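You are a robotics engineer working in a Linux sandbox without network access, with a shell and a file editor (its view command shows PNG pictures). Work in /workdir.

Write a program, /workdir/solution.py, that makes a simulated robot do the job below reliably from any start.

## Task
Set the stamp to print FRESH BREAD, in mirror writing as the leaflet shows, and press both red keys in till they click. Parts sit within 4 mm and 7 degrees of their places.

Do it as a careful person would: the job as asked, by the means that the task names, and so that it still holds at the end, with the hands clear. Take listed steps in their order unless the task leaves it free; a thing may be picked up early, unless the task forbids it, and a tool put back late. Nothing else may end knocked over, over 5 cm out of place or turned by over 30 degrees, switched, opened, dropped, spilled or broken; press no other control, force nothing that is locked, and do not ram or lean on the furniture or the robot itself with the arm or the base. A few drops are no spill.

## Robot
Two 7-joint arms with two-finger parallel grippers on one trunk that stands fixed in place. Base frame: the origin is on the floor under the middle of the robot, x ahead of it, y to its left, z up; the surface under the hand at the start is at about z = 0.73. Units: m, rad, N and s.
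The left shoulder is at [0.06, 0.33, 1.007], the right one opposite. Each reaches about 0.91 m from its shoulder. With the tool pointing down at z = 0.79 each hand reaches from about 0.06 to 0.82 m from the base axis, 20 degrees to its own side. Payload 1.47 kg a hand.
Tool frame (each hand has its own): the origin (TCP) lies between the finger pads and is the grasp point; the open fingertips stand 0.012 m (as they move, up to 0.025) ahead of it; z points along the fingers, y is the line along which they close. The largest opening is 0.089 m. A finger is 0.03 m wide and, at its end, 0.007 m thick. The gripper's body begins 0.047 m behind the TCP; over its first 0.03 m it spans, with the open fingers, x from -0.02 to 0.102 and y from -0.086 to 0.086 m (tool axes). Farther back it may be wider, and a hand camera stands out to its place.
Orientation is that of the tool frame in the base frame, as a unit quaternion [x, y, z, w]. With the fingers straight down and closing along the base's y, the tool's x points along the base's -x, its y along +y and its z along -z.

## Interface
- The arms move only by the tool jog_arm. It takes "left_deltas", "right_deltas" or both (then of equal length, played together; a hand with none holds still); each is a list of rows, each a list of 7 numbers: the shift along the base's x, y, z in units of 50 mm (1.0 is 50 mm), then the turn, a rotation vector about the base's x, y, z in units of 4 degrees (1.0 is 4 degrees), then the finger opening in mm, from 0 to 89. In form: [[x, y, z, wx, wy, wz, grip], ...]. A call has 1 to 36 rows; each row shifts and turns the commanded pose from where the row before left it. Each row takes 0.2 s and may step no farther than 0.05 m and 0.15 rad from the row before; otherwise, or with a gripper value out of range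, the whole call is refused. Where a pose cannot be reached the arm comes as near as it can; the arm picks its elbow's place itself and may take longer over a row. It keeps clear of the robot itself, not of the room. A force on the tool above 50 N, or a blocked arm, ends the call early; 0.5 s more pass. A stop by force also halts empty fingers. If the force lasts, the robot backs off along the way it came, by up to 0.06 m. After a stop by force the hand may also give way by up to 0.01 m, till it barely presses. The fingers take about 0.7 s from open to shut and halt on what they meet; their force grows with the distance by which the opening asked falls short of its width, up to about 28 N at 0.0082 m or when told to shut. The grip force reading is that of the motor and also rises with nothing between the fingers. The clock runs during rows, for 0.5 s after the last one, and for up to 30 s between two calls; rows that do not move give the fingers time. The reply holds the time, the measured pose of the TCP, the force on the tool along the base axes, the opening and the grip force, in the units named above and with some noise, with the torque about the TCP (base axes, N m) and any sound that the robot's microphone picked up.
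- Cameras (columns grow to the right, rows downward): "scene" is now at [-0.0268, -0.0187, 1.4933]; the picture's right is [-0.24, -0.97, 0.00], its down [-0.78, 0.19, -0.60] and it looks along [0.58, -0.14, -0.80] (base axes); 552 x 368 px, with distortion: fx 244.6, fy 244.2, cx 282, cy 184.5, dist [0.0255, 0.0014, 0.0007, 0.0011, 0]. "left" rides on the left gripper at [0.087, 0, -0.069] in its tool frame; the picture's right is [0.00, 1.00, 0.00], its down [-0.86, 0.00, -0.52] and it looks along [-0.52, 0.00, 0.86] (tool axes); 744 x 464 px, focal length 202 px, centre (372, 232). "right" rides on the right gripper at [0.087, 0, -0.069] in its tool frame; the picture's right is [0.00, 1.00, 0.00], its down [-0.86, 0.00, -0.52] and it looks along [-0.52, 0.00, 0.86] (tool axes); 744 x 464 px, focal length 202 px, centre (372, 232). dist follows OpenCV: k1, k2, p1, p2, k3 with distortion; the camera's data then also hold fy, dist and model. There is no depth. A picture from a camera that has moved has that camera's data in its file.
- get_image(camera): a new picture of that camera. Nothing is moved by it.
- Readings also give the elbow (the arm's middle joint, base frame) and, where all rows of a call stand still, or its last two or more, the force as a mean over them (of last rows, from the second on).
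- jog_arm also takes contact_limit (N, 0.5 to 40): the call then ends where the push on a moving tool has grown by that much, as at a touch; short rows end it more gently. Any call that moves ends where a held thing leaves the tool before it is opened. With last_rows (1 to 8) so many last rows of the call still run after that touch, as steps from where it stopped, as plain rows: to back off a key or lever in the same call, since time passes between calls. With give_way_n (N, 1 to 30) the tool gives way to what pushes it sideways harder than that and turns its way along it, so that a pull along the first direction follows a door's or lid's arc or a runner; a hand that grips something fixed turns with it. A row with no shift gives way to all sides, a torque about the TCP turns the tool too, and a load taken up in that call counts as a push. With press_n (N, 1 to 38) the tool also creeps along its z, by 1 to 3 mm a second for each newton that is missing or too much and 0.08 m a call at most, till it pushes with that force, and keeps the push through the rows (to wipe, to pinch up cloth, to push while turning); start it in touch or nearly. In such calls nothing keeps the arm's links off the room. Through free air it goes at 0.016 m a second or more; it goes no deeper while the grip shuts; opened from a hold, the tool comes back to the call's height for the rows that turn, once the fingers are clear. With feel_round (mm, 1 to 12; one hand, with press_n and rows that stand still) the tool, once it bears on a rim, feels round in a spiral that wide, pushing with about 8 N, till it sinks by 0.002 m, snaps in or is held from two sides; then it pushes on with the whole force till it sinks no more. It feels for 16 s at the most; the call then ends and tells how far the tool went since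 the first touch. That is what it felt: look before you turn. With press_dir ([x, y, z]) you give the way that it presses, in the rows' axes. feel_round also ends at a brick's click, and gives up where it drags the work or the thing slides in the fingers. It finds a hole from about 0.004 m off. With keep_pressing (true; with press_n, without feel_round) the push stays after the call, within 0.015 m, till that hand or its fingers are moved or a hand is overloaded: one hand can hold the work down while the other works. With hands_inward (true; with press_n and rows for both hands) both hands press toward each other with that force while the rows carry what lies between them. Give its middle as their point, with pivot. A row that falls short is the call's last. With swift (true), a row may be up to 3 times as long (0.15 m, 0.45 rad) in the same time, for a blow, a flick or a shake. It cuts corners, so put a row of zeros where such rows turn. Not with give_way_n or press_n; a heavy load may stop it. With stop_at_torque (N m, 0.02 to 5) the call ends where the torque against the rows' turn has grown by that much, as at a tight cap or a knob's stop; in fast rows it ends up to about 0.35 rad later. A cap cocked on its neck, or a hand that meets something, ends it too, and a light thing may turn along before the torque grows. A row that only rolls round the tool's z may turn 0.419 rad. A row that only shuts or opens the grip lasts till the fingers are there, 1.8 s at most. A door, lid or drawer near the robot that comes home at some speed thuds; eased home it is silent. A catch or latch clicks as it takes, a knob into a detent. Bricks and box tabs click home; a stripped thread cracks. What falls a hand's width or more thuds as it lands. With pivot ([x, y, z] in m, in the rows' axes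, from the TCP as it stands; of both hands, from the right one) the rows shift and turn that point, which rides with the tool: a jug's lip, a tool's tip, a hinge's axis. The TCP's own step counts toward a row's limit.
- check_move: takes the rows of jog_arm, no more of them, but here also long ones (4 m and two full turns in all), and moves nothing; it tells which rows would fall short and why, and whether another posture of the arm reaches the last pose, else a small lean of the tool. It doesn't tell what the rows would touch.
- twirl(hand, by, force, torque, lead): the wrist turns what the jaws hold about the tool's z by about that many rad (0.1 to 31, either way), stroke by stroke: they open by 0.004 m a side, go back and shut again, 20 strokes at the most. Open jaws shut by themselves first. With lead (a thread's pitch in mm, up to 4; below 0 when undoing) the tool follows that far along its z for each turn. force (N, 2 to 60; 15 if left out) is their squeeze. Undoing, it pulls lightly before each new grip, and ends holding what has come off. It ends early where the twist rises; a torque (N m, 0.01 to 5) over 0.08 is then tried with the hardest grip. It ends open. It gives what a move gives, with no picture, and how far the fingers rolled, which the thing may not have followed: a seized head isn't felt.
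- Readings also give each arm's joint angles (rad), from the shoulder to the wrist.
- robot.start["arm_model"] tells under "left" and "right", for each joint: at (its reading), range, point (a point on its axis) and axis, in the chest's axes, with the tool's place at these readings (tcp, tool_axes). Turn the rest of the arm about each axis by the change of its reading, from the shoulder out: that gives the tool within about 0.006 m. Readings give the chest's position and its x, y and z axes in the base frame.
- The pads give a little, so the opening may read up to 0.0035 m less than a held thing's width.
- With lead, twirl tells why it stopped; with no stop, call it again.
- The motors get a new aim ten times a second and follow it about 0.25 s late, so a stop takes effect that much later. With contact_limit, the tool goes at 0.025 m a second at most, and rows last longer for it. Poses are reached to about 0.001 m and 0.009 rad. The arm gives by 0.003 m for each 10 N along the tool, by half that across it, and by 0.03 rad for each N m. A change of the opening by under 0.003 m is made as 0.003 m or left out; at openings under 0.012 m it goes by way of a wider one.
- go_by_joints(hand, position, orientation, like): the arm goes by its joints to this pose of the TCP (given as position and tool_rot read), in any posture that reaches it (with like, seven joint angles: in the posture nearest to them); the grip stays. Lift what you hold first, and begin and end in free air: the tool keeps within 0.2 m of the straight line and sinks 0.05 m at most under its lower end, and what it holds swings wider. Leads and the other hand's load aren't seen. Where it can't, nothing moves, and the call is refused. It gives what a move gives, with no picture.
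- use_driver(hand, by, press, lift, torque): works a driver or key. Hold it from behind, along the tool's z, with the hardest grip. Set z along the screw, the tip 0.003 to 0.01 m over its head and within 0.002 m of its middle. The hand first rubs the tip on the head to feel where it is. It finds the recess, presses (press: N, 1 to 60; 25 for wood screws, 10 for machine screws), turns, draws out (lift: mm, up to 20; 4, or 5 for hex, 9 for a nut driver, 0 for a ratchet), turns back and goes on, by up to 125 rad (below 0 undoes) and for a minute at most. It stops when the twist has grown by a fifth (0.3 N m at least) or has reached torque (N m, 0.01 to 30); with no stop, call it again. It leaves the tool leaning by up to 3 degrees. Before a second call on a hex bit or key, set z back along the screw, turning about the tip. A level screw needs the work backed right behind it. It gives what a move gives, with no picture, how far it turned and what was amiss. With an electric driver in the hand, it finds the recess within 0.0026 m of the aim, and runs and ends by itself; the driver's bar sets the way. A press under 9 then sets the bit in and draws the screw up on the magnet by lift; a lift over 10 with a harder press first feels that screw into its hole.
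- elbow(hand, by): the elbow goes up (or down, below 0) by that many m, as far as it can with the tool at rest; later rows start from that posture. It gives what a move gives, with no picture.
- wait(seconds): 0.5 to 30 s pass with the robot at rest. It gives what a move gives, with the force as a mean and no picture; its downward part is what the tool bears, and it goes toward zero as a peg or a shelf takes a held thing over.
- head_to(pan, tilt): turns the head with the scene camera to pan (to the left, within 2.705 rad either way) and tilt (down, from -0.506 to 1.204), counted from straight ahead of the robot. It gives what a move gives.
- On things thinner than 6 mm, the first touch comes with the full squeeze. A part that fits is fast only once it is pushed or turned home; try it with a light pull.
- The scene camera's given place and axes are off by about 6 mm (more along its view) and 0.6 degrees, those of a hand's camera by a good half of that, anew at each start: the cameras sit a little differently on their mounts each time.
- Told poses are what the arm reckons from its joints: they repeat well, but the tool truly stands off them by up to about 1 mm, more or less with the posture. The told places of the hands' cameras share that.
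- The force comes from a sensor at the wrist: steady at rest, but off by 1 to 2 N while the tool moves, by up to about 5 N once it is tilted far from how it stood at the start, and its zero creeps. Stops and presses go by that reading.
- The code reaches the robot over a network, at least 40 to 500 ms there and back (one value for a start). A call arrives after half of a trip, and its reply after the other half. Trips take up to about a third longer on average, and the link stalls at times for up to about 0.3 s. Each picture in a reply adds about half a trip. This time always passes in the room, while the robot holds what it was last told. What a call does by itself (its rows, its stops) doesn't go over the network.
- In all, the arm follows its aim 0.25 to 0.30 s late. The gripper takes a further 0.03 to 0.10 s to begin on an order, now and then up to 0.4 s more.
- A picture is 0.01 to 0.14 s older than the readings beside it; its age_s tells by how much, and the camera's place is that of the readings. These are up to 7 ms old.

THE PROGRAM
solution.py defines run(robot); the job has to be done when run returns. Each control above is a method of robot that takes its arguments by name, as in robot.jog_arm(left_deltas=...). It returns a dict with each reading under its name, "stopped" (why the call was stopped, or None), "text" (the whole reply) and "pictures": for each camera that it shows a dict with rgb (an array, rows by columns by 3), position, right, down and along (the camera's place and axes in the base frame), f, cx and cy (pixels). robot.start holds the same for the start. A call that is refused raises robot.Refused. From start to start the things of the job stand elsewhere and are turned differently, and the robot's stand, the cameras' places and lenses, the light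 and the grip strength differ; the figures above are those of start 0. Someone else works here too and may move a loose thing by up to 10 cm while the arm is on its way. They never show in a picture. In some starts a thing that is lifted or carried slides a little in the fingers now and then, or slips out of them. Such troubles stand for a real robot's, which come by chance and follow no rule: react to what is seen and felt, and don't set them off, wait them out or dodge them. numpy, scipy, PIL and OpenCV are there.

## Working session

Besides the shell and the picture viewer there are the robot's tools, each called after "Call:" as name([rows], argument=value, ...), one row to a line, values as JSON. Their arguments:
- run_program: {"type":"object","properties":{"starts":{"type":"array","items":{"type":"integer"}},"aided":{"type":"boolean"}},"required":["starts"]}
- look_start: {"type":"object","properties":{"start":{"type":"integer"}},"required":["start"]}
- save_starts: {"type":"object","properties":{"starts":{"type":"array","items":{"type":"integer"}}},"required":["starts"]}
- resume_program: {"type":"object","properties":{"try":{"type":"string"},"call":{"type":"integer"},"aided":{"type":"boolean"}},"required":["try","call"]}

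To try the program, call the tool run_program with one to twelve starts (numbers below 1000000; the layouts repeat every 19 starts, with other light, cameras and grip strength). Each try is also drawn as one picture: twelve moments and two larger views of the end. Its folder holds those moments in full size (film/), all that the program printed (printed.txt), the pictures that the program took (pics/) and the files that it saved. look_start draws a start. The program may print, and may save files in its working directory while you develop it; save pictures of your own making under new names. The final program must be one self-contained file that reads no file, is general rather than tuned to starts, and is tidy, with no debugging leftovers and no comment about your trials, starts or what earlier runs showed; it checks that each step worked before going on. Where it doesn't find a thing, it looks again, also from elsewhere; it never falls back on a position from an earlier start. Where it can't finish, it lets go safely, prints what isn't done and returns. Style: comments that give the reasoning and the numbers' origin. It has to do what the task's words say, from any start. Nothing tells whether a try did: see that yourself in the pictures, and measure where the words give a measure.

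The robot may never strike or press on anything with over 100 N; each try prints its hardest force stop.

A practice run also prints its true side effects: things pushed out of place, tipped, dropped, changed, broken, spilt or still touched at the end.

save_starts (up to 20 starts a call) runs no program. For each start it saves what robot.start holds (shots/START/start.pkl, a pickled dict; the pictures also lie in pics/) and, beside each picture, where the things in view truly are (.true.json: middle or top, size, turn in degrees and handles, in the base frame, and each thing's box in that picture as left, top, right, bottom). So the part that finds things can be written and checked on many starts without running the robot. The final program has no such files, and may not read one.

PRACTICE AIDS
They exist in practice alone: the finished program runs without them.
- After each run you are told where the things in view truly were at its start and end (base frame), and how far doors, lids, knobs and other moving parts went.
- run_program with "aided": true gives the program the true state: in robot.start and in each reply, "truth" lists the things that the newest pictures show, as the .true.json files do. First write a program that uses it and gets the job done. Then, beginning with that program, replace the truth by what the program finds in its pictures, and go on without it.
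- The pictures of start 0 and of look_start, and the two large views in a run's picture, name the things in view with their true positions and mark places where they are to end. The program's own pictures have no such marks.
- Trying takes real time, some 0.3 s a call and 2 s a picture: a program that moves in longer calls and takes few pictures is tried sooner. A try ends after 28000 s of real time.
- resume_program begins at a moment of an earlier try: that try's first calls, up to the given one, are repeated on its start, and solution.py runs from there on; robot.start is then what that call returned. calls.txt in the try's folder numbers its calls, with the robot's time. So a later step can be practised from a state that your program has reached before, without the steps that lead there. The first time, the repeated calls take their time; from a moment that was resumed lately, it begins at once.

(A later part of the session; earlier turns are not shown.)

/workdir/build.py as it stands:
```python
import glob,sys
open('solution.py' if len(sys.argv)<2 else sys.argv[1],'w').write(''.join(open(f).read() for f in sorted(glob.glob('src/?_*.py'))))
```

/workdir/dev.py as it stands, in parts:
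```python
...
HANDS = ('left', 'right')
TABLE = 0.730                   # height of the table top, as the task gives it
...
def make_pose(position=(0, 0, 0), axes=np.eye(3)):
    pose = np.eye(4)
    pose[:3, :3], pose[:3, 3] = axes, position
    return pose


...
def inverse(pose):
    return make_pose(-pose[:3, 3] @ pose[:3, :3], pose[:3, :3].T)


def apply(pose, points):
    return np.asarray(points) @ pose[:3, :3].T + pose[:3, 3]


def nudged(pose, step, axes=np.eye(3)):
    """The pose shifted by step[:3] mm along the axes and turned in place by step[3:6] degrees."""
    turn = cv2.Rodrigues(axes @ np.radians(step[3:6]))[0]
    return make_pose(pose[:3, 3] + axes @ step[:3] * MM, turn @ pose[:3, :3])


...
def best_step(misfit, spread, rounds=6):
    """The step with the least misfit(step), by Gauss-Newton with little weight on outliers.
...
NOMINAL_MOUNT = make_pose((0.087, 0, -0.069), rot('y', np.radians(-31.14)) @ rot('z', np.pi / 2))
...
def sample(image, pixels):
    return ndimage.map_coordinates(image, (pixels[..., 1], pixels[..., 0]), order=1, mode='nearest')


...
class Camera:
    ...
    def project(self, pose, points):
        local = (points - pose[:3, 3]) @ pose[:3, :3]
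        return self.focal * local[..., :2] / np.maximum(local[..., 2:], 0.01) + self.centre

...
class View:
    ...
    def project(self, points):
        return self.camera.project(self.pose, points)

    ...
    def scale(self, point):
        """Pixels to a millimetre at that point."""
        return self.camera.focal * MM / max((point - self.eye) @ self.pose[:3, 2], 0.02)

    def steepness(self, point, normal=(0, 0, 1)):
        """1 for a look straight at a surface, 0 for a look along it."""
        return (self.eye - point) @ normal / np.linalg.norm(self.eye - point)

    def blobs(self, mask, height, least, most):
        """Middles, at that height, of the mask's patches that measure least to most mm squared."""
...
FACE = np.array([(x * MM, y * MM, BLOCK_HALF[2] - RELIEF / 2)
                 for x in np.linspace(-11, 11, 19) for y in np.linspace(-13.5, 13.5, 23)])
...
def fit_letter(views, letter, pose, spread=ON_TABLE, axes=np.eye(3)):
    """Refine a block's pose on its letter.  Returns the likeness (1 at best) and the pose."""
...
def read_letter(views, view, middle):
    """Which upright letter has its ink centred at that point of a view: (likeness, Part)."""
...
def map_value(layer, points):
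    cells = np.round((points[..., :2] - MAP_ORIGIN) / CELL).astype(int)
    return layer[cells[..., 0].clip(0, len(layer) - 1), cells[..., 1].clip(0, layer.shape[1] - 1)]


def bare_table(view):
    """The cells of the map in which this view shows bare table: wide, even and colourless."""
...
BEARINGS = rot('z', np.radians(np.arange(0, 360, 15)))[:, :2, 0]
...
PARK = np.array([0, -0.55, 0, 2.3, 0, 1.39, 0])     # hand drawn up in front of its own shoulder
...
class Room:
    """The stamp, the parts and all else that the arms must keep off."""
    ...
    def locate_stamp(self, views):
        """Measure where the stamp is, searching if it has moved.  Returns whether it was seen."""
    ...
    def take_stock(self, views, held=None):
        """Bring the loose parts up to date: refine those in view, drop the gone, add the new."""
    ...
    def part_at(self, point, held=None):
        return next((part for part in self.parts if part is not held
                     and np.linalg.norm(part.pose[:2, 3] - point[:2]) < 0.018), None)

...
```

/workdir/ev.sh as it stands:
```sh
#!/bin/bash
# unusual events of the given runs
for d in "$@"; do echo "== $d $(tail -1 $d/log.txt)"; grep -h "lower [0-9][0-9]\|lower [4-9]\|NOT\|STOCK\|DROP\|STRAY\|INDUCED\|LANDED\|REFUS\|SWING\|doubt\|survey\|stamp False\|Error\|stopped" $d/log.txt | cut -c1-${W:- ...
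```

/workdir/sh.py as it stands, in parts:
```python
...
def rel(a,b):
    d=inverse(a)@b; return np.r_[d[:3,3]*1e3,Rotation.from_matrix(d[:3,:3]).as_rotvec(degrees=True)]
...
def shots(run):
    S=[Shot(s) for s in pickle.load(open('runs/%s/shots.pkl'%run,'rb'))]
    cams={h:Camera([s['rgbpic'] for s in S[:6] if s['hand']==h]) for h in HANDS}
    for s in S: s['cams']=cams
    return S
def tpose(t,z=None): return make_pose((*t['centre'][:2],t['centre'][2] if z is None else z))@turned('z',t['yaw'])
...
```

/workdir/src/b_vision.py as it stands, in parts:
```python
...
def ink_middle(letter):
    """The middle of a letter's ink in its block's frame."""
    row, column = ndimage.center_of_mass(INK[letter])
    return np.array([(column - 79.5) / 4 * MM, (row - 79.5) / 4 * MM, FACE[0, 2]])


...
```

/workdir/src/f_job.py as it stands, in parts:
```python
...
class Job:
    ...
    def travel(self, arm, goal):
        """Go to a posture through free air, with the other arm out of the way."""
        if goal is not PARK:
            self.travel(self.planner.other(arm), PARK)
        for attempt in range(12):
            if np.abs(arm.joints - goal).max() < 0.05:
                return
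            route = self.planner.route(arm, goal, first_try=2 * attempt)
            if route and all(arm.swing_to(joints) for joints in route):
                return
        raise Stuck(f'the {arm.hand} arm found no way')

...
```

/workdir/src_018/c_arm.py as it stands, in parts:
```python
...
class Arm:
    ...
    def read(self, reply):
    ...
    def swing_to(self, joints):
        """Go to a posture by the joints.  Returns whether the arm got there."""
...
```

View /workdir/v/a.png

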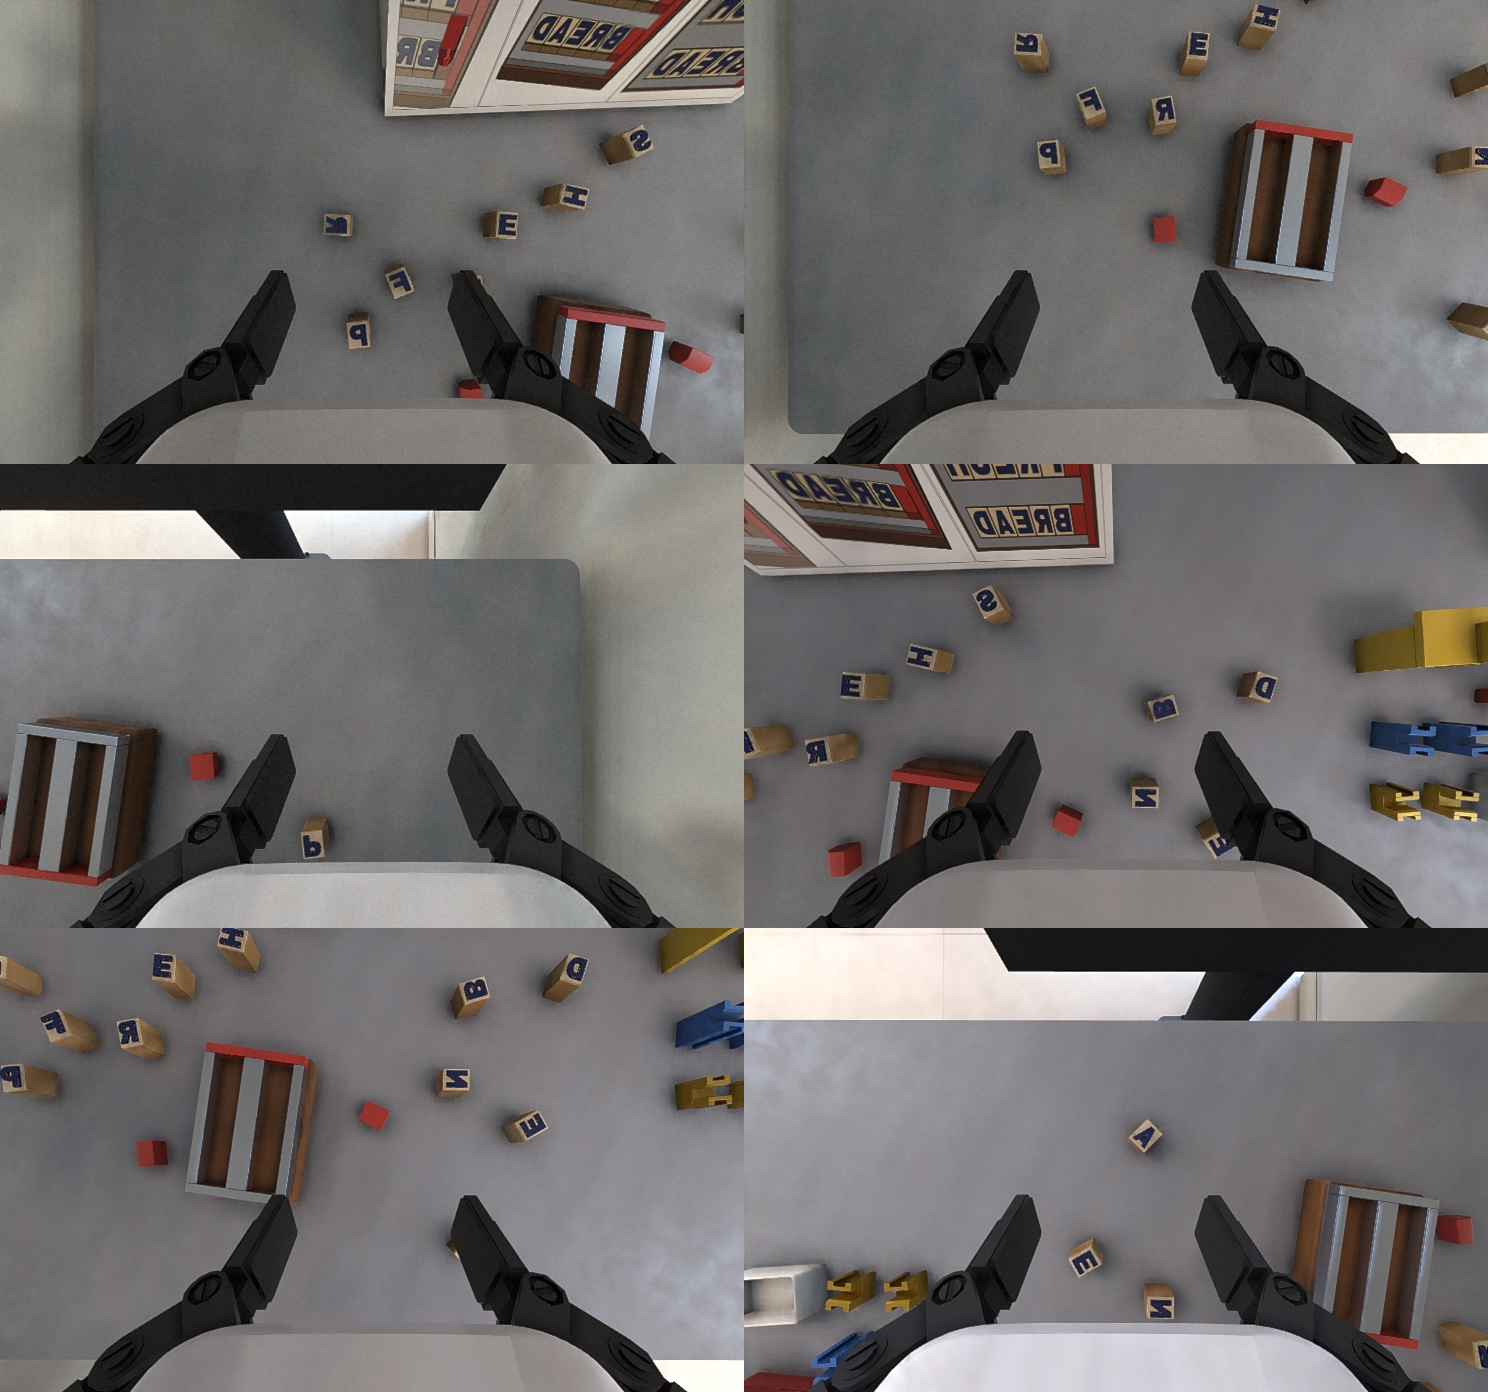

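```bash
cd /workdir; cat > t21.py <<'E'
from sh import *
for run in sys.argv[1:]:
    SS=shots(run); V=[s['view'] for s in SS[:6]]; r=Room()
    for v in V: r.bare|=bare_table(v)
    r.locate_stamp(V); r.take_stock(V)
    T={tuple(t['centre']):t for s in SS[:6] for t in s['truth'] if 'letter' in t['name']}
    for c,t in T.items():
        if r.part_at(np.array(c)): continue
        print(run,t['name'],c)
        for i,v in enumerate(V):
            for p in v.blobs(v.blueness>0.06,TABLE+.026,10,2000):
                if np.linalg.norm(p[:2]-c[:2])<.015:
                    sc,part=read_letter(V,v,p)
                    ring=p[:2]+np.concatenate([0.03*BEARINGS,0.045*BEARINGS])
                    ok=any(np.linalg.norm(q-p)<1e-6 for q in v.blobs(v.blueness>0.06,TABLE+.026,80,600))
                    print('  ',i,'area',ok,'steep %.2f'%v.steepness(p),'open %.2f'%np.mean(map_value(r.bare,ring)),'score %.2f'%sc,part.kind,'each',['%.2f'%fit_letter([w],t['name'][7].upper(),tpose(t))[0] for w in V], 'wood %.2f'%np.mean(sample(v.woodiness,v.project(apply(tpose(t),FACE)))>0))
E
python3 t21.py 018_start37 017_start10 017_start13 017_start14
```

```text
018_start37 letter h block (0.759, -0.005, 0.744)
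   0 area True steep 0.70 open 0.98 score 0.72 H each ['0.96', '0.95', '0.00', '0.97', '0.93', '0.00'] wood 0.39
   1 area True steep 0.60 open 1.00 score 0.66 H each ['0.96', '0.95', '0.00', '0.97', '0.93', '0.00'] wood 0.43
   3 area True steep 0.71 open 0.98 score 0.72 H each ['0.96', '0.95', '0.00', '0.97', '0.93', '0.00'] wood 0.38
   4 area True steep 0.60 open 1.00 score 0.45 P each ['0.96', '0.95', '0.00', '0.97', '0.93', '0.00'] wood 0.52
018_start37 letter e block (0.555, -0.335, 0.744)
   3 area True steep 0.73 open 0.90 score 0.57 P each ['0.00', '0.00', '0.00', '0.00', '0.97', '0.97'] wood 0.32
   4 area True steep 0.77 open 0.94 score 0.70 E each ['0.00', '0.00', '0.00', '0.00', '0.97', '0.97'] wood 0.36
   5 area True steep 0.88 open 0.96 score 0.73 E each ['0.00', '0.00', '0.00', '0.00', '0.97', '0.97'] wood 0.42
018_start37 letter r block (0.655, 0.107, 0.744)
   1 area True steep 0.83 open 1.00 score 0.71 R each ['0.00', '0.97', '0.00', '0.94', '0.95', '0.00'] wood 0.40
   3 area True steep 0.56 open 1.00 score 0.71 R each ['0.00', '0.97', '0.00', '0.94', '0.95', '0.00'] wood 0.22
   4 area True steep 0.59 open 1.00 score 0.67 B each ['0.00', '0.97', '0.00', '0.94', '0.95', '0.00'] wood 0.35
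   5 area True steep 0.43 open 1.00 score 0.62 P each ['0.00', '0.97', '0.00', '0.94', '0.95', '0.00'] wood 0.42
018_start37 letter d block (0.727, -0.382, 0.744)
   3 area True steep 0.80 open 0.94 score 0.62 D each ['0.00', '0.00', '0.00', '0.97', '0.95', '0.00'] wood 0.42
   4 area True steep 0.58 open 0.96 score 0.54 D each ['0.00', '0.00', '0.00', '0.97', '0.95', '0.00'] wood 0.53
018_start37 letter b block (0.703, -0.271, 0.744)
   3 area True steep 0.97 open 1.00 score 0.63 S each ['0.00', '0.00', '0.00', '0.97', '0.96', '0.00'] wood 0.31
   4 area True steep 0.71 open 1.00 score 0.58 S each ['0.00', '0.00', '0.00', '0.97', '0.96', '0.00'] wood 0.45
018_start37 letter n block (0.605, -0.252, 0.744)
   1 area True steep 0.47 open 1.00 score 0.74 N each ['0.00', '0.00', '0.00', '0.96', '0.97', '0.97'] wood 0.34
   3 area True steep 0.88 open 1.00 score 0.79 N each ['0.00', '0.00', '0.00', '0.96', '0.97', '0.97'] wood 0.38
   4 area True steep 0.86 open 1.00 score 0.78 N each ['0.00', '0.00', '0.00', '0.96', '0.97', '0.97'] wood 0.46
   5 area True steep 0.79 open 1.00 score 0.75 N each ['0.00', '0.00', '0.00', '0.96', '0.97', '0.97'] wood 0.42
017_start10 letter h block (0.442, 0.03, 0.744)
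   1 area False steep 0.83 open 0.92 score 0.00  each ['0.00', '0.00', '0.97', '0.00', '0.97', '0.95'] wood 0.11
   2 area True steep 0.64 open 0.98 score 0.74 H each ['0.00', '0.00', '0.97', '0.00', '0.97', '0.95'] wood 0.42
   4 area True steep 0.74 open 1.00 score 0.77 H each ['0.00', '0.00', '0.97', '0.00', '0.97', '0.95'] wood 0.32
   5 area True steep 0.57 open 1.00 score 0.79 H each ['0.00', '0.00', '0.97', '0.00', '0.97', '0.95'] wood 0.32
017_start13 letter e block (0.816, 0.024, 0.744)
   0 area True steep 0.72 open 1.00 score 0.80 E each ['0.97', '0.00', '0.00', '0.96', '0.00', '0.00'] wood 0.34
   3 area True steep 0.65 open 1.00 score 0.80 E each ['0.97', '0.00', '0.00', '0.96', '0.00', '0.00'] wood 0.32
017_start14 letter d block (0.429, -0.057, 0.744)
   1 area True steep 0.69 open 1.00 score 0.70 D each ['0.00', '0.95', '0.95', '0.00', '0.00', '0.94'] wood 0.35
   2 area True steep 0.53 open 0.98 score 0.75 D each ['0.00', '0.95', '0.95', '0.00', '0.00', '0.94'] wood 0.38
   5 area True steep 0.66 open 1.00 score 0.79 D each ['0.00', '0.95', '0.95', '0.00', '0.00', '0.94'] wood 0.29
```

```bash
cd /workdir; cat > t22.py <<'E'
from sh import *
SS=shots('018_start37'); V=[s['view'] for s in SS[:6]]
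T={tuple(t['centre']):t for s in SS[:6] for t in s['truth'] if 'letter' in t['name']}
for c,t in T.items():
    k=t['name'][7].upper()
    if k not in 'NB': continue
    for i,v in enumerate(V):
        for p in v.blobs(v.blueness>0.06,TABLE+.026,80,600):
            if np.linalg.norm(p[:2]-c[:2])<.015:
                sc,part=read_letter(V,v,p)
                print(k,i,'blob off',(p-apply(tpose(t),ink_middle(k)))*1e3,'%.2f'%sc,part.kind,rel(tpose(t),part.pose))
                for _ in range(3):
                    sc,part.pose=fit_letter(V,part.kind,part.pose); print('    %.2f'%sc,rel(tpose(t),part.pose))
    print('true start',[rel(tpose(t),fit_letter([w],k,tpose(t))[1])[[0,1,5]] for w in V[3:]], '%.2f'%fit_letter(V,k,tpose(t))[0])
E
python3 t22.py; diff <(sed -n '/^def fit_letter/,/^# Finding the table/p' src_014/b_vision.py) <(sed -n '/^def fit_letter/,/^# Finding the table/p' src/b_vision.py)
```

```text
B 3 blob off [ 0.9 -0.9 -0.8] 0.63 S [  -0.6    1.4   -0.8   -0.    -0.  -179.2]
    0.63 [  -0.7    1.5   -0.8   -0.    -0.  -179.2]
    0.63 [  -0.7    1.5   -0.8   -0.    -0.  -179.2]
    0.63 [  -0.7    1.5   -0.8   -0.    -0.  -179.2]
B 4 blob off [ 5.8 -3.3 -0.8] 0.58 S [  -3.     3.6   -0.8   -0.    -0.  -173.1]
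    0.62 [  -2.1    2.9   -0.8   -0.    -0.  -172.1]
    0.64 [  -1.4    1.9   -0.8   -0.    -0.  -173.9]
    0.64 [  -0.8    1.5   -0.8   -0.    -0.  -176.9]
true start [array([-0.8,  0.9, -0.8]), array([-4.3,  3.9, -0.6]), array([0., 0., 0.])] 0.65
N 1 blob off [ 1.3 -0.9 -0.8] 0.74 N [   2.3    0.3   -0.8   -0.    -0.  -179.2]
    0.74 [   2.3    0.3   -0.8   -0.    -0.  -179.2]
    0.74 [   2.3    0.3   -0.8   -0.    -0.  -179.2]
    0.74 [   2.3    0.3   -0.8   -0.    -0.  -179.2]
N 3 blob off [-0.3  0.2 -0.8] 0.79 N [ 1.6  0.2 -0.8  0.   0.  -0.5]
    0.74 [ 2.2  0.3 -0.8  0.   0.   0.6]
    0.75 [ 2.2  0.3 -0.8  0.   0.   0.7]
    0.75 [ 2.2  0.3 -0.8  0.   0.   0.7]
N 4 blob off [ 3.5 -1.5 -0.8] 0.78 N [   2.4    0.2   -0.8   -0.    -0.  -178.1]
    0.75 [   2.3    0.3   -0.8   -0.    -0.  -179.2]
    0.74 [   2.3    0.3   -0.8   -0.    -0.  -179.2]
    0.74 [   2.3    0.3   -0.8   -0.    -0.  -179.2]
N 5 blob off [ 2.3  1.3 -0.8] 0.75 N [ 2.2  0.3 -0.8  0.   0.   0.6]
    0.75 [ 2.2  0.3 -0.8  0.   0.   0.7]
    0.75 [ 2.2  0.3 -0.8  0.   0.   0.7]
    0.75 [ 2.2  0.3 -0.8  0.   0.   0.7]
true start [array([ 0.3,  0. , -0.5]), array([ 3.2, -1.1,  0.2]), array([1.7, 1.2, 0.1])] 0.86
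```

```bash
cd /workdir; cat > t23.py <<'E'
from sh import *
for run in sys.argv[1:]:
  SS=shots(run); print(run,[(h,rel(NOMINAL_MOUNT,SS[0]['cams'][h].mount)) for h in HANDS])
  for i,s in enumerate(SS[:6]):
    v=s['view']; P=[];Q=[]
    for t in s['truth']:
        if 'letter' not in t['name']: continue
        k=t['name'][7].upper(); p=tpose(t,TABLE+.0135)
        for _ in range(3): sc,p=fit_letter([v],k,p)
        if sc>.88: P.append(apply(tpose(t,TABLE+.0135),FACE.mean(0))); Q.append(v.project(apply(p,FACE.mean(0))))
    if len(P)<4: continue
    P=np.array(P);Q=np.array(Q)
    f=lambda st:(v.camera.project(nudged(v.pose,st,v.pose[:3,:3]),P)-Q).ravel()/.3
    st=best_step(f,(5,5,5,1,1,1))
    print('  ',i,s['hand'],len(P),'age',s['pic'].get('age_s'),'raw px %.1f'%(np.sqrt(np.mean(f(np.zeros(6))**2))*.3),'fit',st,'res %.2f'%(np.sqrt(np.mean(f(st)**2))*.3),'told-true',rel(make_pose(s['pic']['position'],np.array([s['pic'][k] for k in ('right','down','along')]).T),nudged(v.pose,st,v.pose[:3,:3])))
E
python3 t23.py 018_start37 017_start10 017_start13 018_start22
```

```text
018_start37 [('left', array([-0.7,  1. ,  0.6,  0.1,  0.3, -0. ])), ('right', array([-1.6,  2.8,  1.9, -0. ,  0.1, -0.3]))]
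   0 left 6 age 0.029 raw px 0.8 fit [-0.2 -0.2  1.1  0.  -0.   0.1] res 0.24 told-true [-0.2  0.3  1.7  0.   0.2 -0.1]
   1 left 6 age 0.044 raw px 1.4 fit [ 1.1 -0.4  2.6 -0.  -0.2 -0.1] res 0.14 told-true [ 0.6  1.1  2.2  0.3  0.  -0.2]
   3 right 7 age 0.021 raw px 0.7 fit [ 0.3  0.2  1.4 -0.1 -0.1  0. ] res 0.18 told-true [-1.1  2.   3.9 -0.2 -0.  -0.2]
   4 right 9 age 0.044 raw px 3.4 fit [-0.3  0.1  2.1 -0.5 -0.1  0.1] res 0.25 told-true [-1.1  2.8  4.3  0.  -0.  -0.2]
017_start10 [('left', array([-1.8,  2.9, -3.2,  0.1, -0.1,  0.4])), ('right', array([ 1.1,  1.4, -3.9, -0.1,  0. , -0.2]))]
   0 left 6 age 0.032 raw px 0.5 fit [ 0.7 -1.   0.9 -0.2 -0.1  0. ] res 0.24 told-true [-2.1  1.5 -2.6 -0.1 -0.1  0.3]
   1 left 11 age 0.032 raw px 0.6 fit [-0.   0.1  1.1  0.2  0.  -0.1] res 0.23 told-true [-2.5  2.7 -2.6  0.2 -0.1  0.2]
   2 left 6 age 0.031 raw px 1.1 fit [-1.7  0.   0.5  0.1  0.3  0. ] res 0.13 told-true [-2.6  2.6 -2.9  0.2  0.1  0.3]
   4 right 7 age 0.04 raw px 0.4 fit [-0.6 -0.7  0.1 -0.1  0.   0. ] res 0.19 told-true [ 1.   0.4 -3.2 -0.1  0.  -0.2]
017_start13 [('left', array([ 2. ,  1.7, -0.8, -0.2, -0.1,  0.1])), ('right', array([-2.6,  2.2, -2.5,  0.1,  0.2, -0.4]))]
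   0 left 6 age 0.138 raw px 1.0 fit [-0.3 -1.3  0.7 -0.1 -0.   0. ] res 0.21 told-true [ 1.1 -0.5 -0.2 -0.3 -0.1  0.2]
   1 left 7 age 0.139 raw px 0.7 fit [ 0.6 -1.2  0.1 -0.1  0.  -0.1] res 0.23 told-true [ 2.2 -0.1 -0.7 -0.3 -0.1  0.1]
   3 right 9 age 0.137 raw px 1.0 fit [ 0.2  0.6 -0.   0.1  0.2 -0.1] res 0.22 told-true [-2.7  2.6 -1.7  0.3  0.4 -0.4]
   4 right 10 age 0.123 raw px 1.0 fit [ 0.2  0.5  0.3  0.3  0.1 -0.1] res 0.25 told-true [-2.4  2.1 -1.7  0.5  0.3 -0.4]
018_start22 [('left', array([ 0.8, -0.5, -8.9,  0.2, -0.4, -0.1])), ('right', array([ 1. , -1.2, -1.7,  0.1,  0.1, -0. ]))]
   0 left 5 age 0.043 raw px 0.4 fit [-0.3  0.8  0.1  0.2  0.1 -0.1] res 0.12 told-true [  1.6  -0.3 -11.3   0.4  -0.4   0. ]
   1 left 12 age 0.02 raw px 1.1 fit [-0.1 -1.   1.6 -0.2  0.1  0. ] res 0.25 told-true [  0.9  -1.6 -11.    0.1  -0.3  -0. ]
   2 left 5 age 0.029 raw px 1.3 fit [-0.3  1.3  0.8  0.4  0.  -0.1] res 0.18 told-true [  0.2   0.7 -11.    0.6  -0.3   0.1]
   4 right 8 age 0.022 raw px 1.7 fit [ 0.7 -0.5  1.8 -0.4 -0.1  0.1] res 0.21 told-true [ 1.8 -2.1  0.4 -0.1 -0.   0.1]
```

```bash
cd /workdir; cat > t24.py <<'E'
from sh import *
np.set_printoptions(precision=2)
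for run in sys.argv[1:]:
  SS=shots(run); print(run)
  R=[]
  for i,s in enumerate(SS[:60]):
    told=make_pose(s['pic']['position'],np.array([s['pic'][k] for k in ('right','down','along')]).T)
    R.append(rel(s['pose']@NOMINAL_MOUNT,told))
    if i<8: print(i,s['hand'],s['held'] and s['held'][0],R[-1])
  R=np.array(R); print('median',np.median(R,0),'std',R.std(0),'max',np.abs(R).max(0))
E
python3 t24.py 018_start37 016_start12; grep -n "snapshot" -A5 src_014/c_arm.py | head -20; sed -n 18,28p runs/018_start37/calls.txt | cut -c1-200
```

```text
018_start37
0 left None [-0.58  0.5   0.03  0.07  0.06  0.1 ]
1 left None [-0.12 -0.55  0.97 -0.22  0.1   0.08]
2 left None [-0.47  0.65  0.17 -0.01 -0.06 -0.06]
3 right None [-0.14  0.95 -0.58  0.01  0.01 -0.08]
4 right None [-0.72  0.09 -0.26 -0.5   0.03 -0.01]
5 right None [ 0.2   0.45 -0.68  0.04 -0.18  0.04]
6 left None [-0.06  0.1  -0.07  0.02  0.18 -0.04]
7 left None [-0.09 -1.1   1.12 -0.06  0.03 -0.01]
median [-0.08  0.47  0.04  0.04 -0.    0.  ] std [0.43 0.44 0.45 0.11 0.08 0.07] max [1.11 1.2  1.12 0.5  0.18 0.19]
016_start12
0 left None [-0.29  1.05  0.12 -0.04 -0.01  0.02]
1 left None [ 0.51  0.85  0.02 -0.07 -0.1  -0.  ]
2 left None [-0.31  0.15 -0.    0.04  0.15 -0.07]
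3 right None [ 0.19  0.41 -0.77  0.13 -0.08 -0.05]
4 right None [ 0.13  0.15 -0.23 -0.18  0.05  0.16]
5 right None [-0.19  0.44 -0.9   0.05 -0.02  0.16]
6 right None [-0.52  0.7  -0.5  -0.05 -0.01 -0.07]
7 right H [-0.09  0.62 -0.71 -0.07  0.06 -0.05]
median [ 0.05  0.5   0.13 -0.02 -0.   -0.  ] std [0.4  0.38 0.57 0.06 0.09 0.09] max [1.   1.35 1.89 0.18 0.31 0.45]
115:    def snapshot(self):
116-        """A picture with the readings that belong to it."""
117-        return self.robot.get_image(camera=self.hand)['pictures'][self.hand], self.pose, self.opening
18 31.7 s go_by_joints
19 33.4 s go_by_joints
20 33.6 s get_image
21 35.5 s go_by_joints
22 35.7 s get_image
23 37.6 s go_by_joints
24 41.3 s go_by_joints
25 43.1 s go_by_joints
26 43.3 s get_image
27 48.1 s jog_arm
28 50.6 s go_by_joints
```

```bash
cd /workdir; python3 - <<'E'
def sub(f,a,b):
    s=open(f).read(); assert s.count(a)==1,(f,a,s.count(a)); open(f,'w').write(s.replace(a,b))
sub('src/c_arm.py','''    def snapshot(self):''','''    def settle(self):
        """After a swing the arm is still on its way by a millimetre or two when the call returns."""
        self.read(self.robot.wait(seconds=0.5))

    def snapshot(self):''')
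sub('src/f_job.py','''            if route and all(arm.swing_to(joints) for joints in route):
                return
''','''            if route and all(arm.swing_to(joints) for joints in route):
                return None if goal is PARK else arm.settle()
''')
E
./mk.sh
```

```text
(no output)
```

Call:
run_program(starts=[37,24,1,5], aided=true)

```text
start 37: the program ran to its end; ended at 809 s after 481 calls; force stops 0; side effects: none; picture: runs/019_start37/film.png
truly, at the start (base frame, m): word stamp middle [0.553, -0.027, 0.749], turned -8.0 degrees; letter h block middle [0.759, -0.005, 0.744], turned 167.0 degrees; letter s block middle [0.82, -0.078, 0.744], turned 117.0 degrees; letter e block middle [0.555, -0.335, 0.744], turned -150.0 degrees; letter r block middle [0.655, 0.107, 0.744], turned -80.0 degrees; letter f block middle [0.663, 0.188, 0.744], turned -68.0 degrees; letter d block middle [0.727, -0.382, 0.744], turned -108.0 degrees; letter a block middle [0.416, -0.269, 0.744], turned 46.0 degrees; letter e block middle [0.727, 0.07, 0.744], turned 85.0 degrees; letter r block middle [0.727, 0.258, 0.744], turned 177.0 degrees; letter b block middle [0.703, -0.271, 0.744], turned -163.0 degrees; red lock key middle [0.568, -0.162, 0.738], turned 155.0 degrees; red lock key middle [0.523, 0.103, 0.738], turned 96.0 degrees; letter n block middle [0.605, -0.252, 0.744], turned -1.0 degrees; brass bearing middle [0.595, -0.545, 0.742], turned -85.0 degrees; letter p block middle [0.605, 0.234, 0.744], turned -84.0 degrees
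truly, at the end (base frame, m): word stamp middle [0.552, -0.028, 0.749], turned -8.0 degrees; letter h block middle [0.499, 0.006, 0.77], turned 172.0 degrees; letter s block middle [0.523, 0.003, 0.77], turned -8.0 degrees; letter e block middle [0.539, -0.052, 0.77], turned -8.0 degrees; letter r block middle [0.571, -0.004, 0.77], turned -8.0 degrees; letter f block middle [0.594, -0.008, 0.77], turned -8.0 degrees; letter d block middle [0.492, -0.045, 0.77], turned -8.0 degrees; letter a block middle [0.516, -0.048, 0.77], turned -8.0 degrees; letter e block middle [0.547, -0.001, 0.77], turned -8.0 degrees; letter r block middle [0.563, -0.056, 0.77], turned -8.0 degrees; letter b block middle [0.587, -0.059, 0.77], turned -8.0 degrees; red lock key middle [0.615, -0.01, 0.768], turned -9.0 degrees; letter n block middle [0.607, -0.252, 0.744], turned -1.0 degrees; letter p block middle [0.605, 0.234, 0.744], turned -84.0 degrees; brass bearing middle [0.595, -0.545, 0.742], turned -85.0 degrees

start 24: the program ran to its end; ended at 589 s after 372 calls; force stops 0; side effects: none; picture: runs/019_start24/film.png
truly, at the start (base frame, m): word stamp middle [0.573, -0.001, 0.749], turned -38.0 degrees; letter h block middle [0.758, 0.007, 0.744], turned -115.0 degrees; letter s block middle [0.646, 0.352, 0.744], turned -141.0 degrees; letter e block middle [0.689, -0.191, 0.744], turned 121.0 degrees; letter r block middle [0.813, -0.001, 0.744], turned 25.0 degrees; letter f block middle [0.641, 0.173, 0.744], turned 87.0 degrees; letter d block middle [0.533, 0.139, 0.744], turned -134.0 degrees; letter a block middle [0.518, -0.139, 0.744], turned -15.0 degrees; letter e block middle [0.726, 0.163, 0.744], turned -153.0 degrees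; letter r block middle [0.743, 0.24, 0.744], turned 53.0 degrees; letter b block middle [0.729, -0.343, 0.744], turned 154.0 degrees; red lock key middle [0.76, -0.181, 0.738], turned -72.0 degrees; red lock key middle [0.742, -0.128, 0.738], turned 62.0 degrees; letter p block middle [0.605, 0.284, 0.744], turned -84.0 degrees; letter n block middle [0.605, -0.202, 0.744], turned -1.0 degrees
truly, at the end (base frame, m): word stamp middle [0.572, 0.001, 0.749], turned -38.0 degrees; letter h block middle [0.543, 0.057, 0.77], turned -38.0 degrees; letter s block middle [0.562, 0.042, 0.77], turned -38.0 degrees; letter e block middle [0.581, 0.027, 0.77], turned -38.0 degrees; letter r block middle [0.568, -0.029, 0.77], turned -38.0 degrees; letter f block middle [0.619, -0.002, 0.77], turned -38.0 degrees; letter d block middle [0.511, 0.015, 0.77], turned -38.0 degrees; letter a block middle [0.53, 0.001, 0.77], turned -38.0 degrees; letter e block middle [0.549, -0.014, 0.77], turned -38.0 degrees; letter r block middle [0.6, 0.012, 0.77], turned -38.0 degrees; letter b block middle [0.587, -0.044, 0.77], turned -38.0 degrees; red lock key middle [0.604, -0.056, 0.768], turned -38.0 degrees; red lock key middle [0.636, -0.015, 0.768], turned -38.0 degrees; letter p block middle [0.605, 0.284, 0.744], turned -84.0 degrees; letter n block middle [0.605, -0.202, 0.744], turned -1.0 degrees; brass bearing middle [0.595, -0.495, 0.742], turned -85.0 degrees

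start 1: the program ran to its end; ended at 626 s after 392 calls; force stops 0; side effects: none; picture: runs/019_start1/film.png
truly, at the start (base frame, m): word stamp middle [0.573, 0.201, 0.749], turned -18.0 degrees; letter h block middle [0.48, -0.259, 0.744], turned 78.0 degrees; letter s block middle [0.773, 0.167, 0.744], turned 63.0 degrees; letter e block middle [0.477, -0.096, 0.744], turned 92.0 degrees; letter r block middle [0.737, 0.321, 0.744], turned 36.0 degrees; letter f block middle [0.779, 0.23, 0.744], turned -116.0 degrees; letter d block middle [0.669, -0.242, 0.744], turned -95.0 degrees; letter a block middle [0.833, 0.071, 0.744], turned -175.0 degrees; letter e block middle [0.725, 0.234, 0.744], turned 21.0 degrees; letter r block middle [0.627, 0.404, 0.744], turned 53.0 degrees; letter b block middle [0.731, -0.137, 0.744], turned 56.0 degrees; red lock key middle [0.772, -0.277, 0.738], turned 65.0 degrees; red lock key middle [0.642, 0.047, 0.738], turned 127.0 degrees; letter p block middle [0.655, 0.334, 0.744], turned -84.0 degrees; letter n block middle [0.655, -0.152, 0.744], turned -1.0 degrees
truly, at the end (base frame, m): word stamp middle [0.571, 0.201, 0.749], turned -18.0 degrees; letter h block middle [0.526, 0.244, 0.77], turned -18.0 degrees; letter s block middle [0.548, 0.236, 0.77], turned -18.0 degrees; letter e block middle [0.555, 0.179, 0.77], turned -18.0 degrees; letter r block middle [0.594, 0.221, 0.77], turned -18.0 degrees; letter f block middle [0.617, 0.214, 0.77], turned -18.0 degrees; letter d block middle [0.509, 0.194, 0.77], turned -18.0 degrees; letter a block middle [0.532, 0.187, 0.77], turned -18.0 degrees; letter e block middle [0.571, 0.229, 0.77], turned -18.0 degrees; letter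 r block middle [0.578, 0.172, 0.77], turned -18.0 degrees; letter b block middle [0.601, 0.164, 0.77], turned -18.0 degrees; red lock key middle [0.621, 0.158, 0.768], turned -19.0 degrees; red lock key middle [0.637, 0.207, 0.768], turned -18.0 degrees; letter p block middle [0.655, 0.334, 0.744], turned -84.0 degrees; brass bearing middle [0.645, -0.445, 0.742], turned -85.0 degrees; brass bearing middle [0.645, -0.51, 0.742], turned -95.0 degrees

start 5: the program ran to its end; ended at 722 s after 376 calls; force stops 0; side effects: none; picture: runs/019_start5/film.png
truly, at the start (base frame, m): word stamp middle [0.573, -0.001, 0.749], turned -38.0 degrees; letter h block middle [0.758, 0.007, 0.744], turned -115.0 degrees; letter s block middle [0.646, 0.352, 0.744], turned -141.0 degrees; letter e block middle [0.689, -0.192, 0.744], turned 121.0 degrees; letter r block middle [0.813, -0.001, 0.744], turned 25.0 degrees; letter f block middle [0.641, 0.173, 0.744], turned 87.0 degrees; letter d block middle [0.533, 0.139, 0.744], turned -134.0 degrees; letter a block middle [0.518, -0.14, 0.744], turned -15.0 degrees; letter e block middle [0.726, 0.162, 0.744], turned -153.0 degrees; letter r block middle [0.743, 0.24, 0.744], turned 53.0 degrees; letter b block middle [0.729, -0.344, 0.744], turned 154.0 degrees; red lock key middle [0.76, -0.181, 0.738], turned -72.0 degrees; red lock key middle [0.742, -0.128, 0.738], turned 62.0 degrees; letter n block middle [0.605, -0.202, 0.744], turned -1.0 degrees; letter p block middle [0.605, 0.284, 0.744], turned -84.0 degrees
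truly, at the end (base frame, m): word stamp middle [0.57, 0.001, 0.749], turned -38.0 degrees; letter h block middle [0.541, 0.057, 0.77], turned -38.0 degrees; letter s block middle [0.56, 0.042, 0.77], turned -38.0 degrees; letter e block middle [0.579, 0.027, 0.77], turned -38.0 degrees; letter r block middle [0.566, -0.029, 0.77], turned -38.0 degrees; letter f block middle [0.617, -0.003, 0.77], turned -38.0 degrees; letter d block middle [0.509, 0.016, 0.77], turned -38.0 degrees; letter a block middle [0.528, 0.001, 0.77], turned -38.0 degrees; letter e block middle [0.547, -0.014, 0.77], turned -38.0 degrees; letter r block middle [0.598, 0.012, 0.77], turned -38.0 degrees; letter b block middle [0.586, -0.044, 0.77], turned -38.0 degrees; red lock key middle [0.634, -0.015, 0.768], turned -37.0 degrees; red lock key middle [0.742, -0.128, 0.738], turned 62.0 degrees; letter p block middle [0.605, 0.284, 0.744], turned -84.0 degrees; letter n block middle [0.605, -0.202, 0.744], turned -1.0 degrees; brass bearing middle [0.595, -0.495, 0.742], turned -85.0 degrees
Stopped: no hand can get at the key.  Not done: the key of BREAD.
```

```bash
cd /workdir; W=200 ./ev.sh runs/019_*; tail -12 runs/019_start5/log.txt | cut -c1-200; python3 t24.py 019_start37 | tail -3
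```

```text
== runs/019_start1 [392 626] end cpu 10 real 230
[31 48] survey ABDEEFHNPRRSkk (572 200 730|-18 l-0) [np.True_, np.True_]
[89 143]   lower 4.1 [ 1.1 -0.4] F [-2.3  0.4  7.8]
[146 236]    jog_arm stopped in row 2 (left hand): the held thing left the tool; the commanded pose is now the measured one []
[146 236]   DROPPED key (500 80 793|-165 l-90) in stamp frame [ -30.9 -136.8   62.6]
[150 240]   STOCK gone [] new ['key(501 80 738|-59 l-90)']
[216 346]   lower 4.6 [0.3 0.3] F [-1.7 -2.1  6.2]
== runs/019_start24 [372 589] end cpu 9 real 216
[32 48] survey ABDEEFHNPRRSkk (572 -1 730|-38 l-0) [np.True_, np.True_]
[60 95]   NOT PICKED 40.0
[63 98]   STOCK gone ['S(646 352 743|-142 l-0)'] new ['S(599 396 743|-145 l-0)']
== runs/019_start37 [481 809] end cpu 16 real 285
[32 50] survey ABDEEFHNPRSkk? (553 -27 730|-8 l-0) [np.True_, np.True_]
[36 60]   STOCK gone [] new ['R(654 109 743|-79 l-0)', 'key(909 -218 742|-137 l-0)']
[95 153]   STOCK gone ['key(522 101 738|-85 l-90)'] new []
[102 165]   STOCK gone [] new ['key(523 103 738|96 l-90)']
[124 205]   lower 5.1 [0.9 0. ] F [-2.2  2.8  7.4]
[156 256] doubt False 1
[166 274]   NOT PICKED 38.8
[169 278]   STOCK gone ['key(568 -161 738|154 l-90)'] new []
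[186 307]   STOCK gone [] new ['key(483 -205 738|163 l-90)']
[186 307]   STRAY 5 31 {'centre': [0.483, -0.205, 0.738], 'yaw': 163.0, 'tilt': 90, 'foot_top_z': [0.73, 0.746]}
[192 319] doubt False 1
[197 330]   lower 4.3 [0.1 0.6] F [-0.4  0.3  1.9]
[197 330]   NOT PICKED 38.8
[203 340]   lower 6.5 [ 1.  -0.3] F [0.  0.  1.2]
[203 340]   NOT PICKED 38.8
[233 394]    go_by_joints stopped (left hand): the held thing left the tool; the commanded pose is now the measured one ['heard: thud']
[233 394]   DROPPED key (483 95 836|89 l-17) in stamp frame [-86.8 111.  106. ]
[236 398]   STOCK gone [] new ['key(353 15 738|-147 l-90)']
[242 408] doubt False 3
== runs/019_start5 [376 722] end cpu 25 real 257
[30 56] survey ABDEEFNPRRSkk? (572 -1 730|-38 l-0) [np.True_, np.True_]
[57 104] survey ABDEEFNPRRSkk? (572 -1 730|-38 l-0) [np.True_, np.True_]
[77 145]   STOCK gone [] new ['H(759 6 743|-114 l-0)', 'P(956 -208 743|3 l-0)', 'key(745 -132 738|58 l-90)']
[77 145]   STRAY 4 -19 {'centre': [0.758, 0.007, 0.744], 'yaw': -115.0, 'tilt': 0, 'foot_top_z': [0.73, 0.757]}
[188 361] doubt False 2
[356 676]   stamp True [-0.1  0.   0.2]
[356 676]   sits R 0.0025 true-est [-0.3 -0.2  0.5] yaw 0 tilt 0
[359 682] pick B right (728 -344 743|154 l-0) (723 -341 769|-26 l0)
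[361 688]   lower 0.7 [ 0.2 -0.8] F [-0.5 -0.6 -0.7]
[363 692]   picked 30.0
[366 697]   grasp UNSEEN true-est [-0.7  0.1 -0.3] yaw 0 tilt 0 (590 -47 855|142 l-0)
[366 697]   stamp True [ 0.7  0.3 -0.1]
[368 702]   lower -0.1 [ 0.2 -0.3] F [-0.2 -0.9 -0.6]
[370 704]   inserted
[374 709]   stamp True [-1.1 -0.5 -0. ]
[374 709]   sits B 0.0025 true-est [0.9 0.4 0.5] yaw 0 tilt 0
[376 722] end cpu 25 real 257
6 right None [ 0.08  0.69 -0.57 -0.01  0.09 -0.03]
7 right H [-0.03  0.82 -0.59 -0.04  0.07  0.08]
median [-0.03  0.49 -0.35 -0.01 -0.04 -0.  ] std [0.31 0.34 0.37 0.08 0.09 0.06] max [0.82 1.07 0.82 0.19 0.19 0.14]
```

```bash
cd /workdir; cat > t25.py <<'E'
from sh import *
np.set_printoptions(precision=2)
for run in sys.argv[1:]:
  SS=shots(run); A={h:[] for h in HANDS}
  for i,s in enumerate(SS):
    v=s['view']; P=[];Q=[]
    for t in s['truth']:
        if 'letter' not in t['name'] or t.get('tilt',0)>2 or t['centre'][2]>.775: continue
        z=TABLE+.0135+(.026 if t['centre'][2]>.76 else 0)
        k=t['name'][7].upper(); p=tpose(t,z)
        for _ in range(2): sc,p=fit_letter([v],k,p)
        if sc>.9: P.append(apply(tpose(t,z),FACE.mean(0))); Q.append(v.project(apply(p,FACE.mean(0))))
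    if len(P)<3: continue
    told=make_pose(s['pic']['position'],np.array([s['pic'][k] for k in ('right','down','along')]).T)
    A[s['hand']].append((v,np.array(P),np.array(Q),s['pose'],told@inverse(NOMINAL_MOUNT),v.camera.mount))
  for h in HANDS:
    out=[]
    for j in (3,4):
      f=lambda st:np.concatenate([((a[0].camera.project(a[j]@nudged(a[5],st),a[1])-a[2])/np.array([a[0].scale(p) for p in a[1]])[:,None]).ravel() for a in A[h]])/.3
      st=best_step(f,(5,5,5,1,1,1)); out.append('raw %.2f fit %s res %.2f'%(np.sqrt(np.mean(f(np.zeros(6))**2))*.3,st,np.sqrt(np.mean(f(st)**2))*.3))
    print(run,h,len(A[h]),' | '.join(out))
print(s['pic'])
E
python3 t25.py 019_start37 019_start5 019_start1 016_start12
```

```text
019_start37 left 25 raw 0.96 fit [-0.24 -0.13  1.14 -0.02  0.05 -0.05] res 0.40 | raw 1.31 fit [ 0.35 -0.19  1.33 -0.12  0.03 -0.04] res 0.72
019_start37 right 52 raw 1.44 fit [ 0.09 -0.16  2.01  0.   -0.13  0.06] res 0.90 | raw 1.55 fit [ 0.38 -0.07  2.39  0.   -0.11  0.07] res 0.69
019_start5 left 23 raw 1.13 fit [ 0.22 -0.08  1.59  0.05 -0.06 -0.1 ] res 0.58 | raw 1.20 fit [ 0.93 -0.49  1.69  0.03 -0.16 -0.12] res 0.59
019_start5 right 26 raw 0.60 fit [ 0.24  0.32  0.81  0.05 -0.06  0.08] res 0.39 | raw 1.11 fit [ 0.27 -0.07  1.79 -0.   -0.06  0.07] res 0.49
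019_start1 left 33 raw 1.19 fit [-0.12 -0.15  1.02 -0.02  0.14 -0.13] res 0.62 | raw 1.22 fit [ 0.19  0.43 -0.08  0.05  0.26 -0.14] res 0.68
019_start1 right 17 raw 0.64 fit [0.09 0.19 0.75 0.03 0.   0.09] res 0.41 | raw 1.06 fit [ 0.84  0.36  1.87  0.12 -0.17 -0.02] res 0.55
016_start12 left 37 raw 0.97 fit [-0.02 -0.21  1.24 -0.06 -0.05 -0.08] res 0.58 | raw 1.02 fit [ 0.54 -0.17  1.1  -0.02  0.01 -0.11] res 0.47
016_start12 right 17 raw 0.75 fit [-0.2   0.03  1.06  0.1   0.    0.04] res 0.54 | raw 1.00 fit [-0.14 -0.21  1.6   0.09  0.06  0.02] res 0.38
{'position': array([ 0.48, -0.02,  1.01]), 'right': array([-0.,  1.,  0.]), 'down': array([1., 0., 0.]), 'along': array([ 0.,  0., -1.]), 'f': 201.7, 'cx': 372.0, 'cy': 232.0, 'age_s': 0.026}
```

```bash
cd /workdir; python3 t21.py 019_start5 019_start37; python3 t23.py 019_start5
```

```text
019_start5 letter h block (0.758, 0.007, 0.744)
   0 area True steep 0.72 open 0.94 score 0.77 H each ['0.97', '0.96', '0.00', '0.95', '0.94', '0.00'] wood 0.40
   1 area True steep 0.62 open 0.94 score 0.77 H each ['0.97', '0.96', '0.00', '0.95', '0.94', '0.00'] wood 0.40
   3 area True steep 0.70 open 0.96 score 0.68 H each ['0.97', '0.96', '0.00', '0.95', '0.94', '0.00'] wood 0.38
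   4 area True steep 0.62 open 0.92 score 0.67 H each ['0.97', '0.96', '0.00', '0.95', '0.94', '0.00'] wood 0.39
019_start37 letter r block (0.655, 0.107, 0.744)
   1 area True steep 0.83 open 1.00 score 0.69 R each ['0.00', '0.96', '0.00', '0.95', '0.95', '0.00'] wood 0.34
   3 area True steep 0.56 open 1.00 score 0.70 R each ['0.00', '0.96', '0.00', '0.95', '0.95', '0.00'] wood 0.26
   4 area True steep 0.59 open 1.00 score 0.64 B each ['0.00', '0.96', '0.00', '0.95', '0.95', '0.00'] wood 0.33
   5 area True steep 0.43 open 1.00 score 0.62 P each ['0.00', '0.96', '0.00', '0.95', '0.95', '0.00'] wood 0.37
019_start5 [('left', array([ 1.7, -0.4, -0.2,  0.3,  0.1, -0.2])), ('right', array([ 3.9, -2. , -6.1,  0.2,  0. , -0.2]))]
   0 left 6 age 0.017 raw px 1.2 fit [ 0.4  1.5  1.6  0.4 -0.2 -0.3] res 0.23 told-true [ 2.   1.2  1.1  0.8 -0.1 -0.4]
   1 left 10 age 0.03 raw px 1.4 fit [-1.1 -1.8  1.2 -0.3  0.1 -0.2] res 0.24 told-true [ 0.5 -2.3  0.9  0.1  0.3 -0.3]
   3 right 7 age 0.014 raw px 0.3 fit [-0.3 -0.8  0.5 -0.1 -0.   0. ] res 0.19 told-true [ 3.9 -3.3 -5.2  0.   0.1 -0.1]
   4 right 9 age 0.038 raw px 0.5 fit [ 0.5 -0.7  0.2 -0.2 -0.1  0. ] res 0.21 told-true [ 4.3 -3.1 -5.5 -0.   0.  -0.1]
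```

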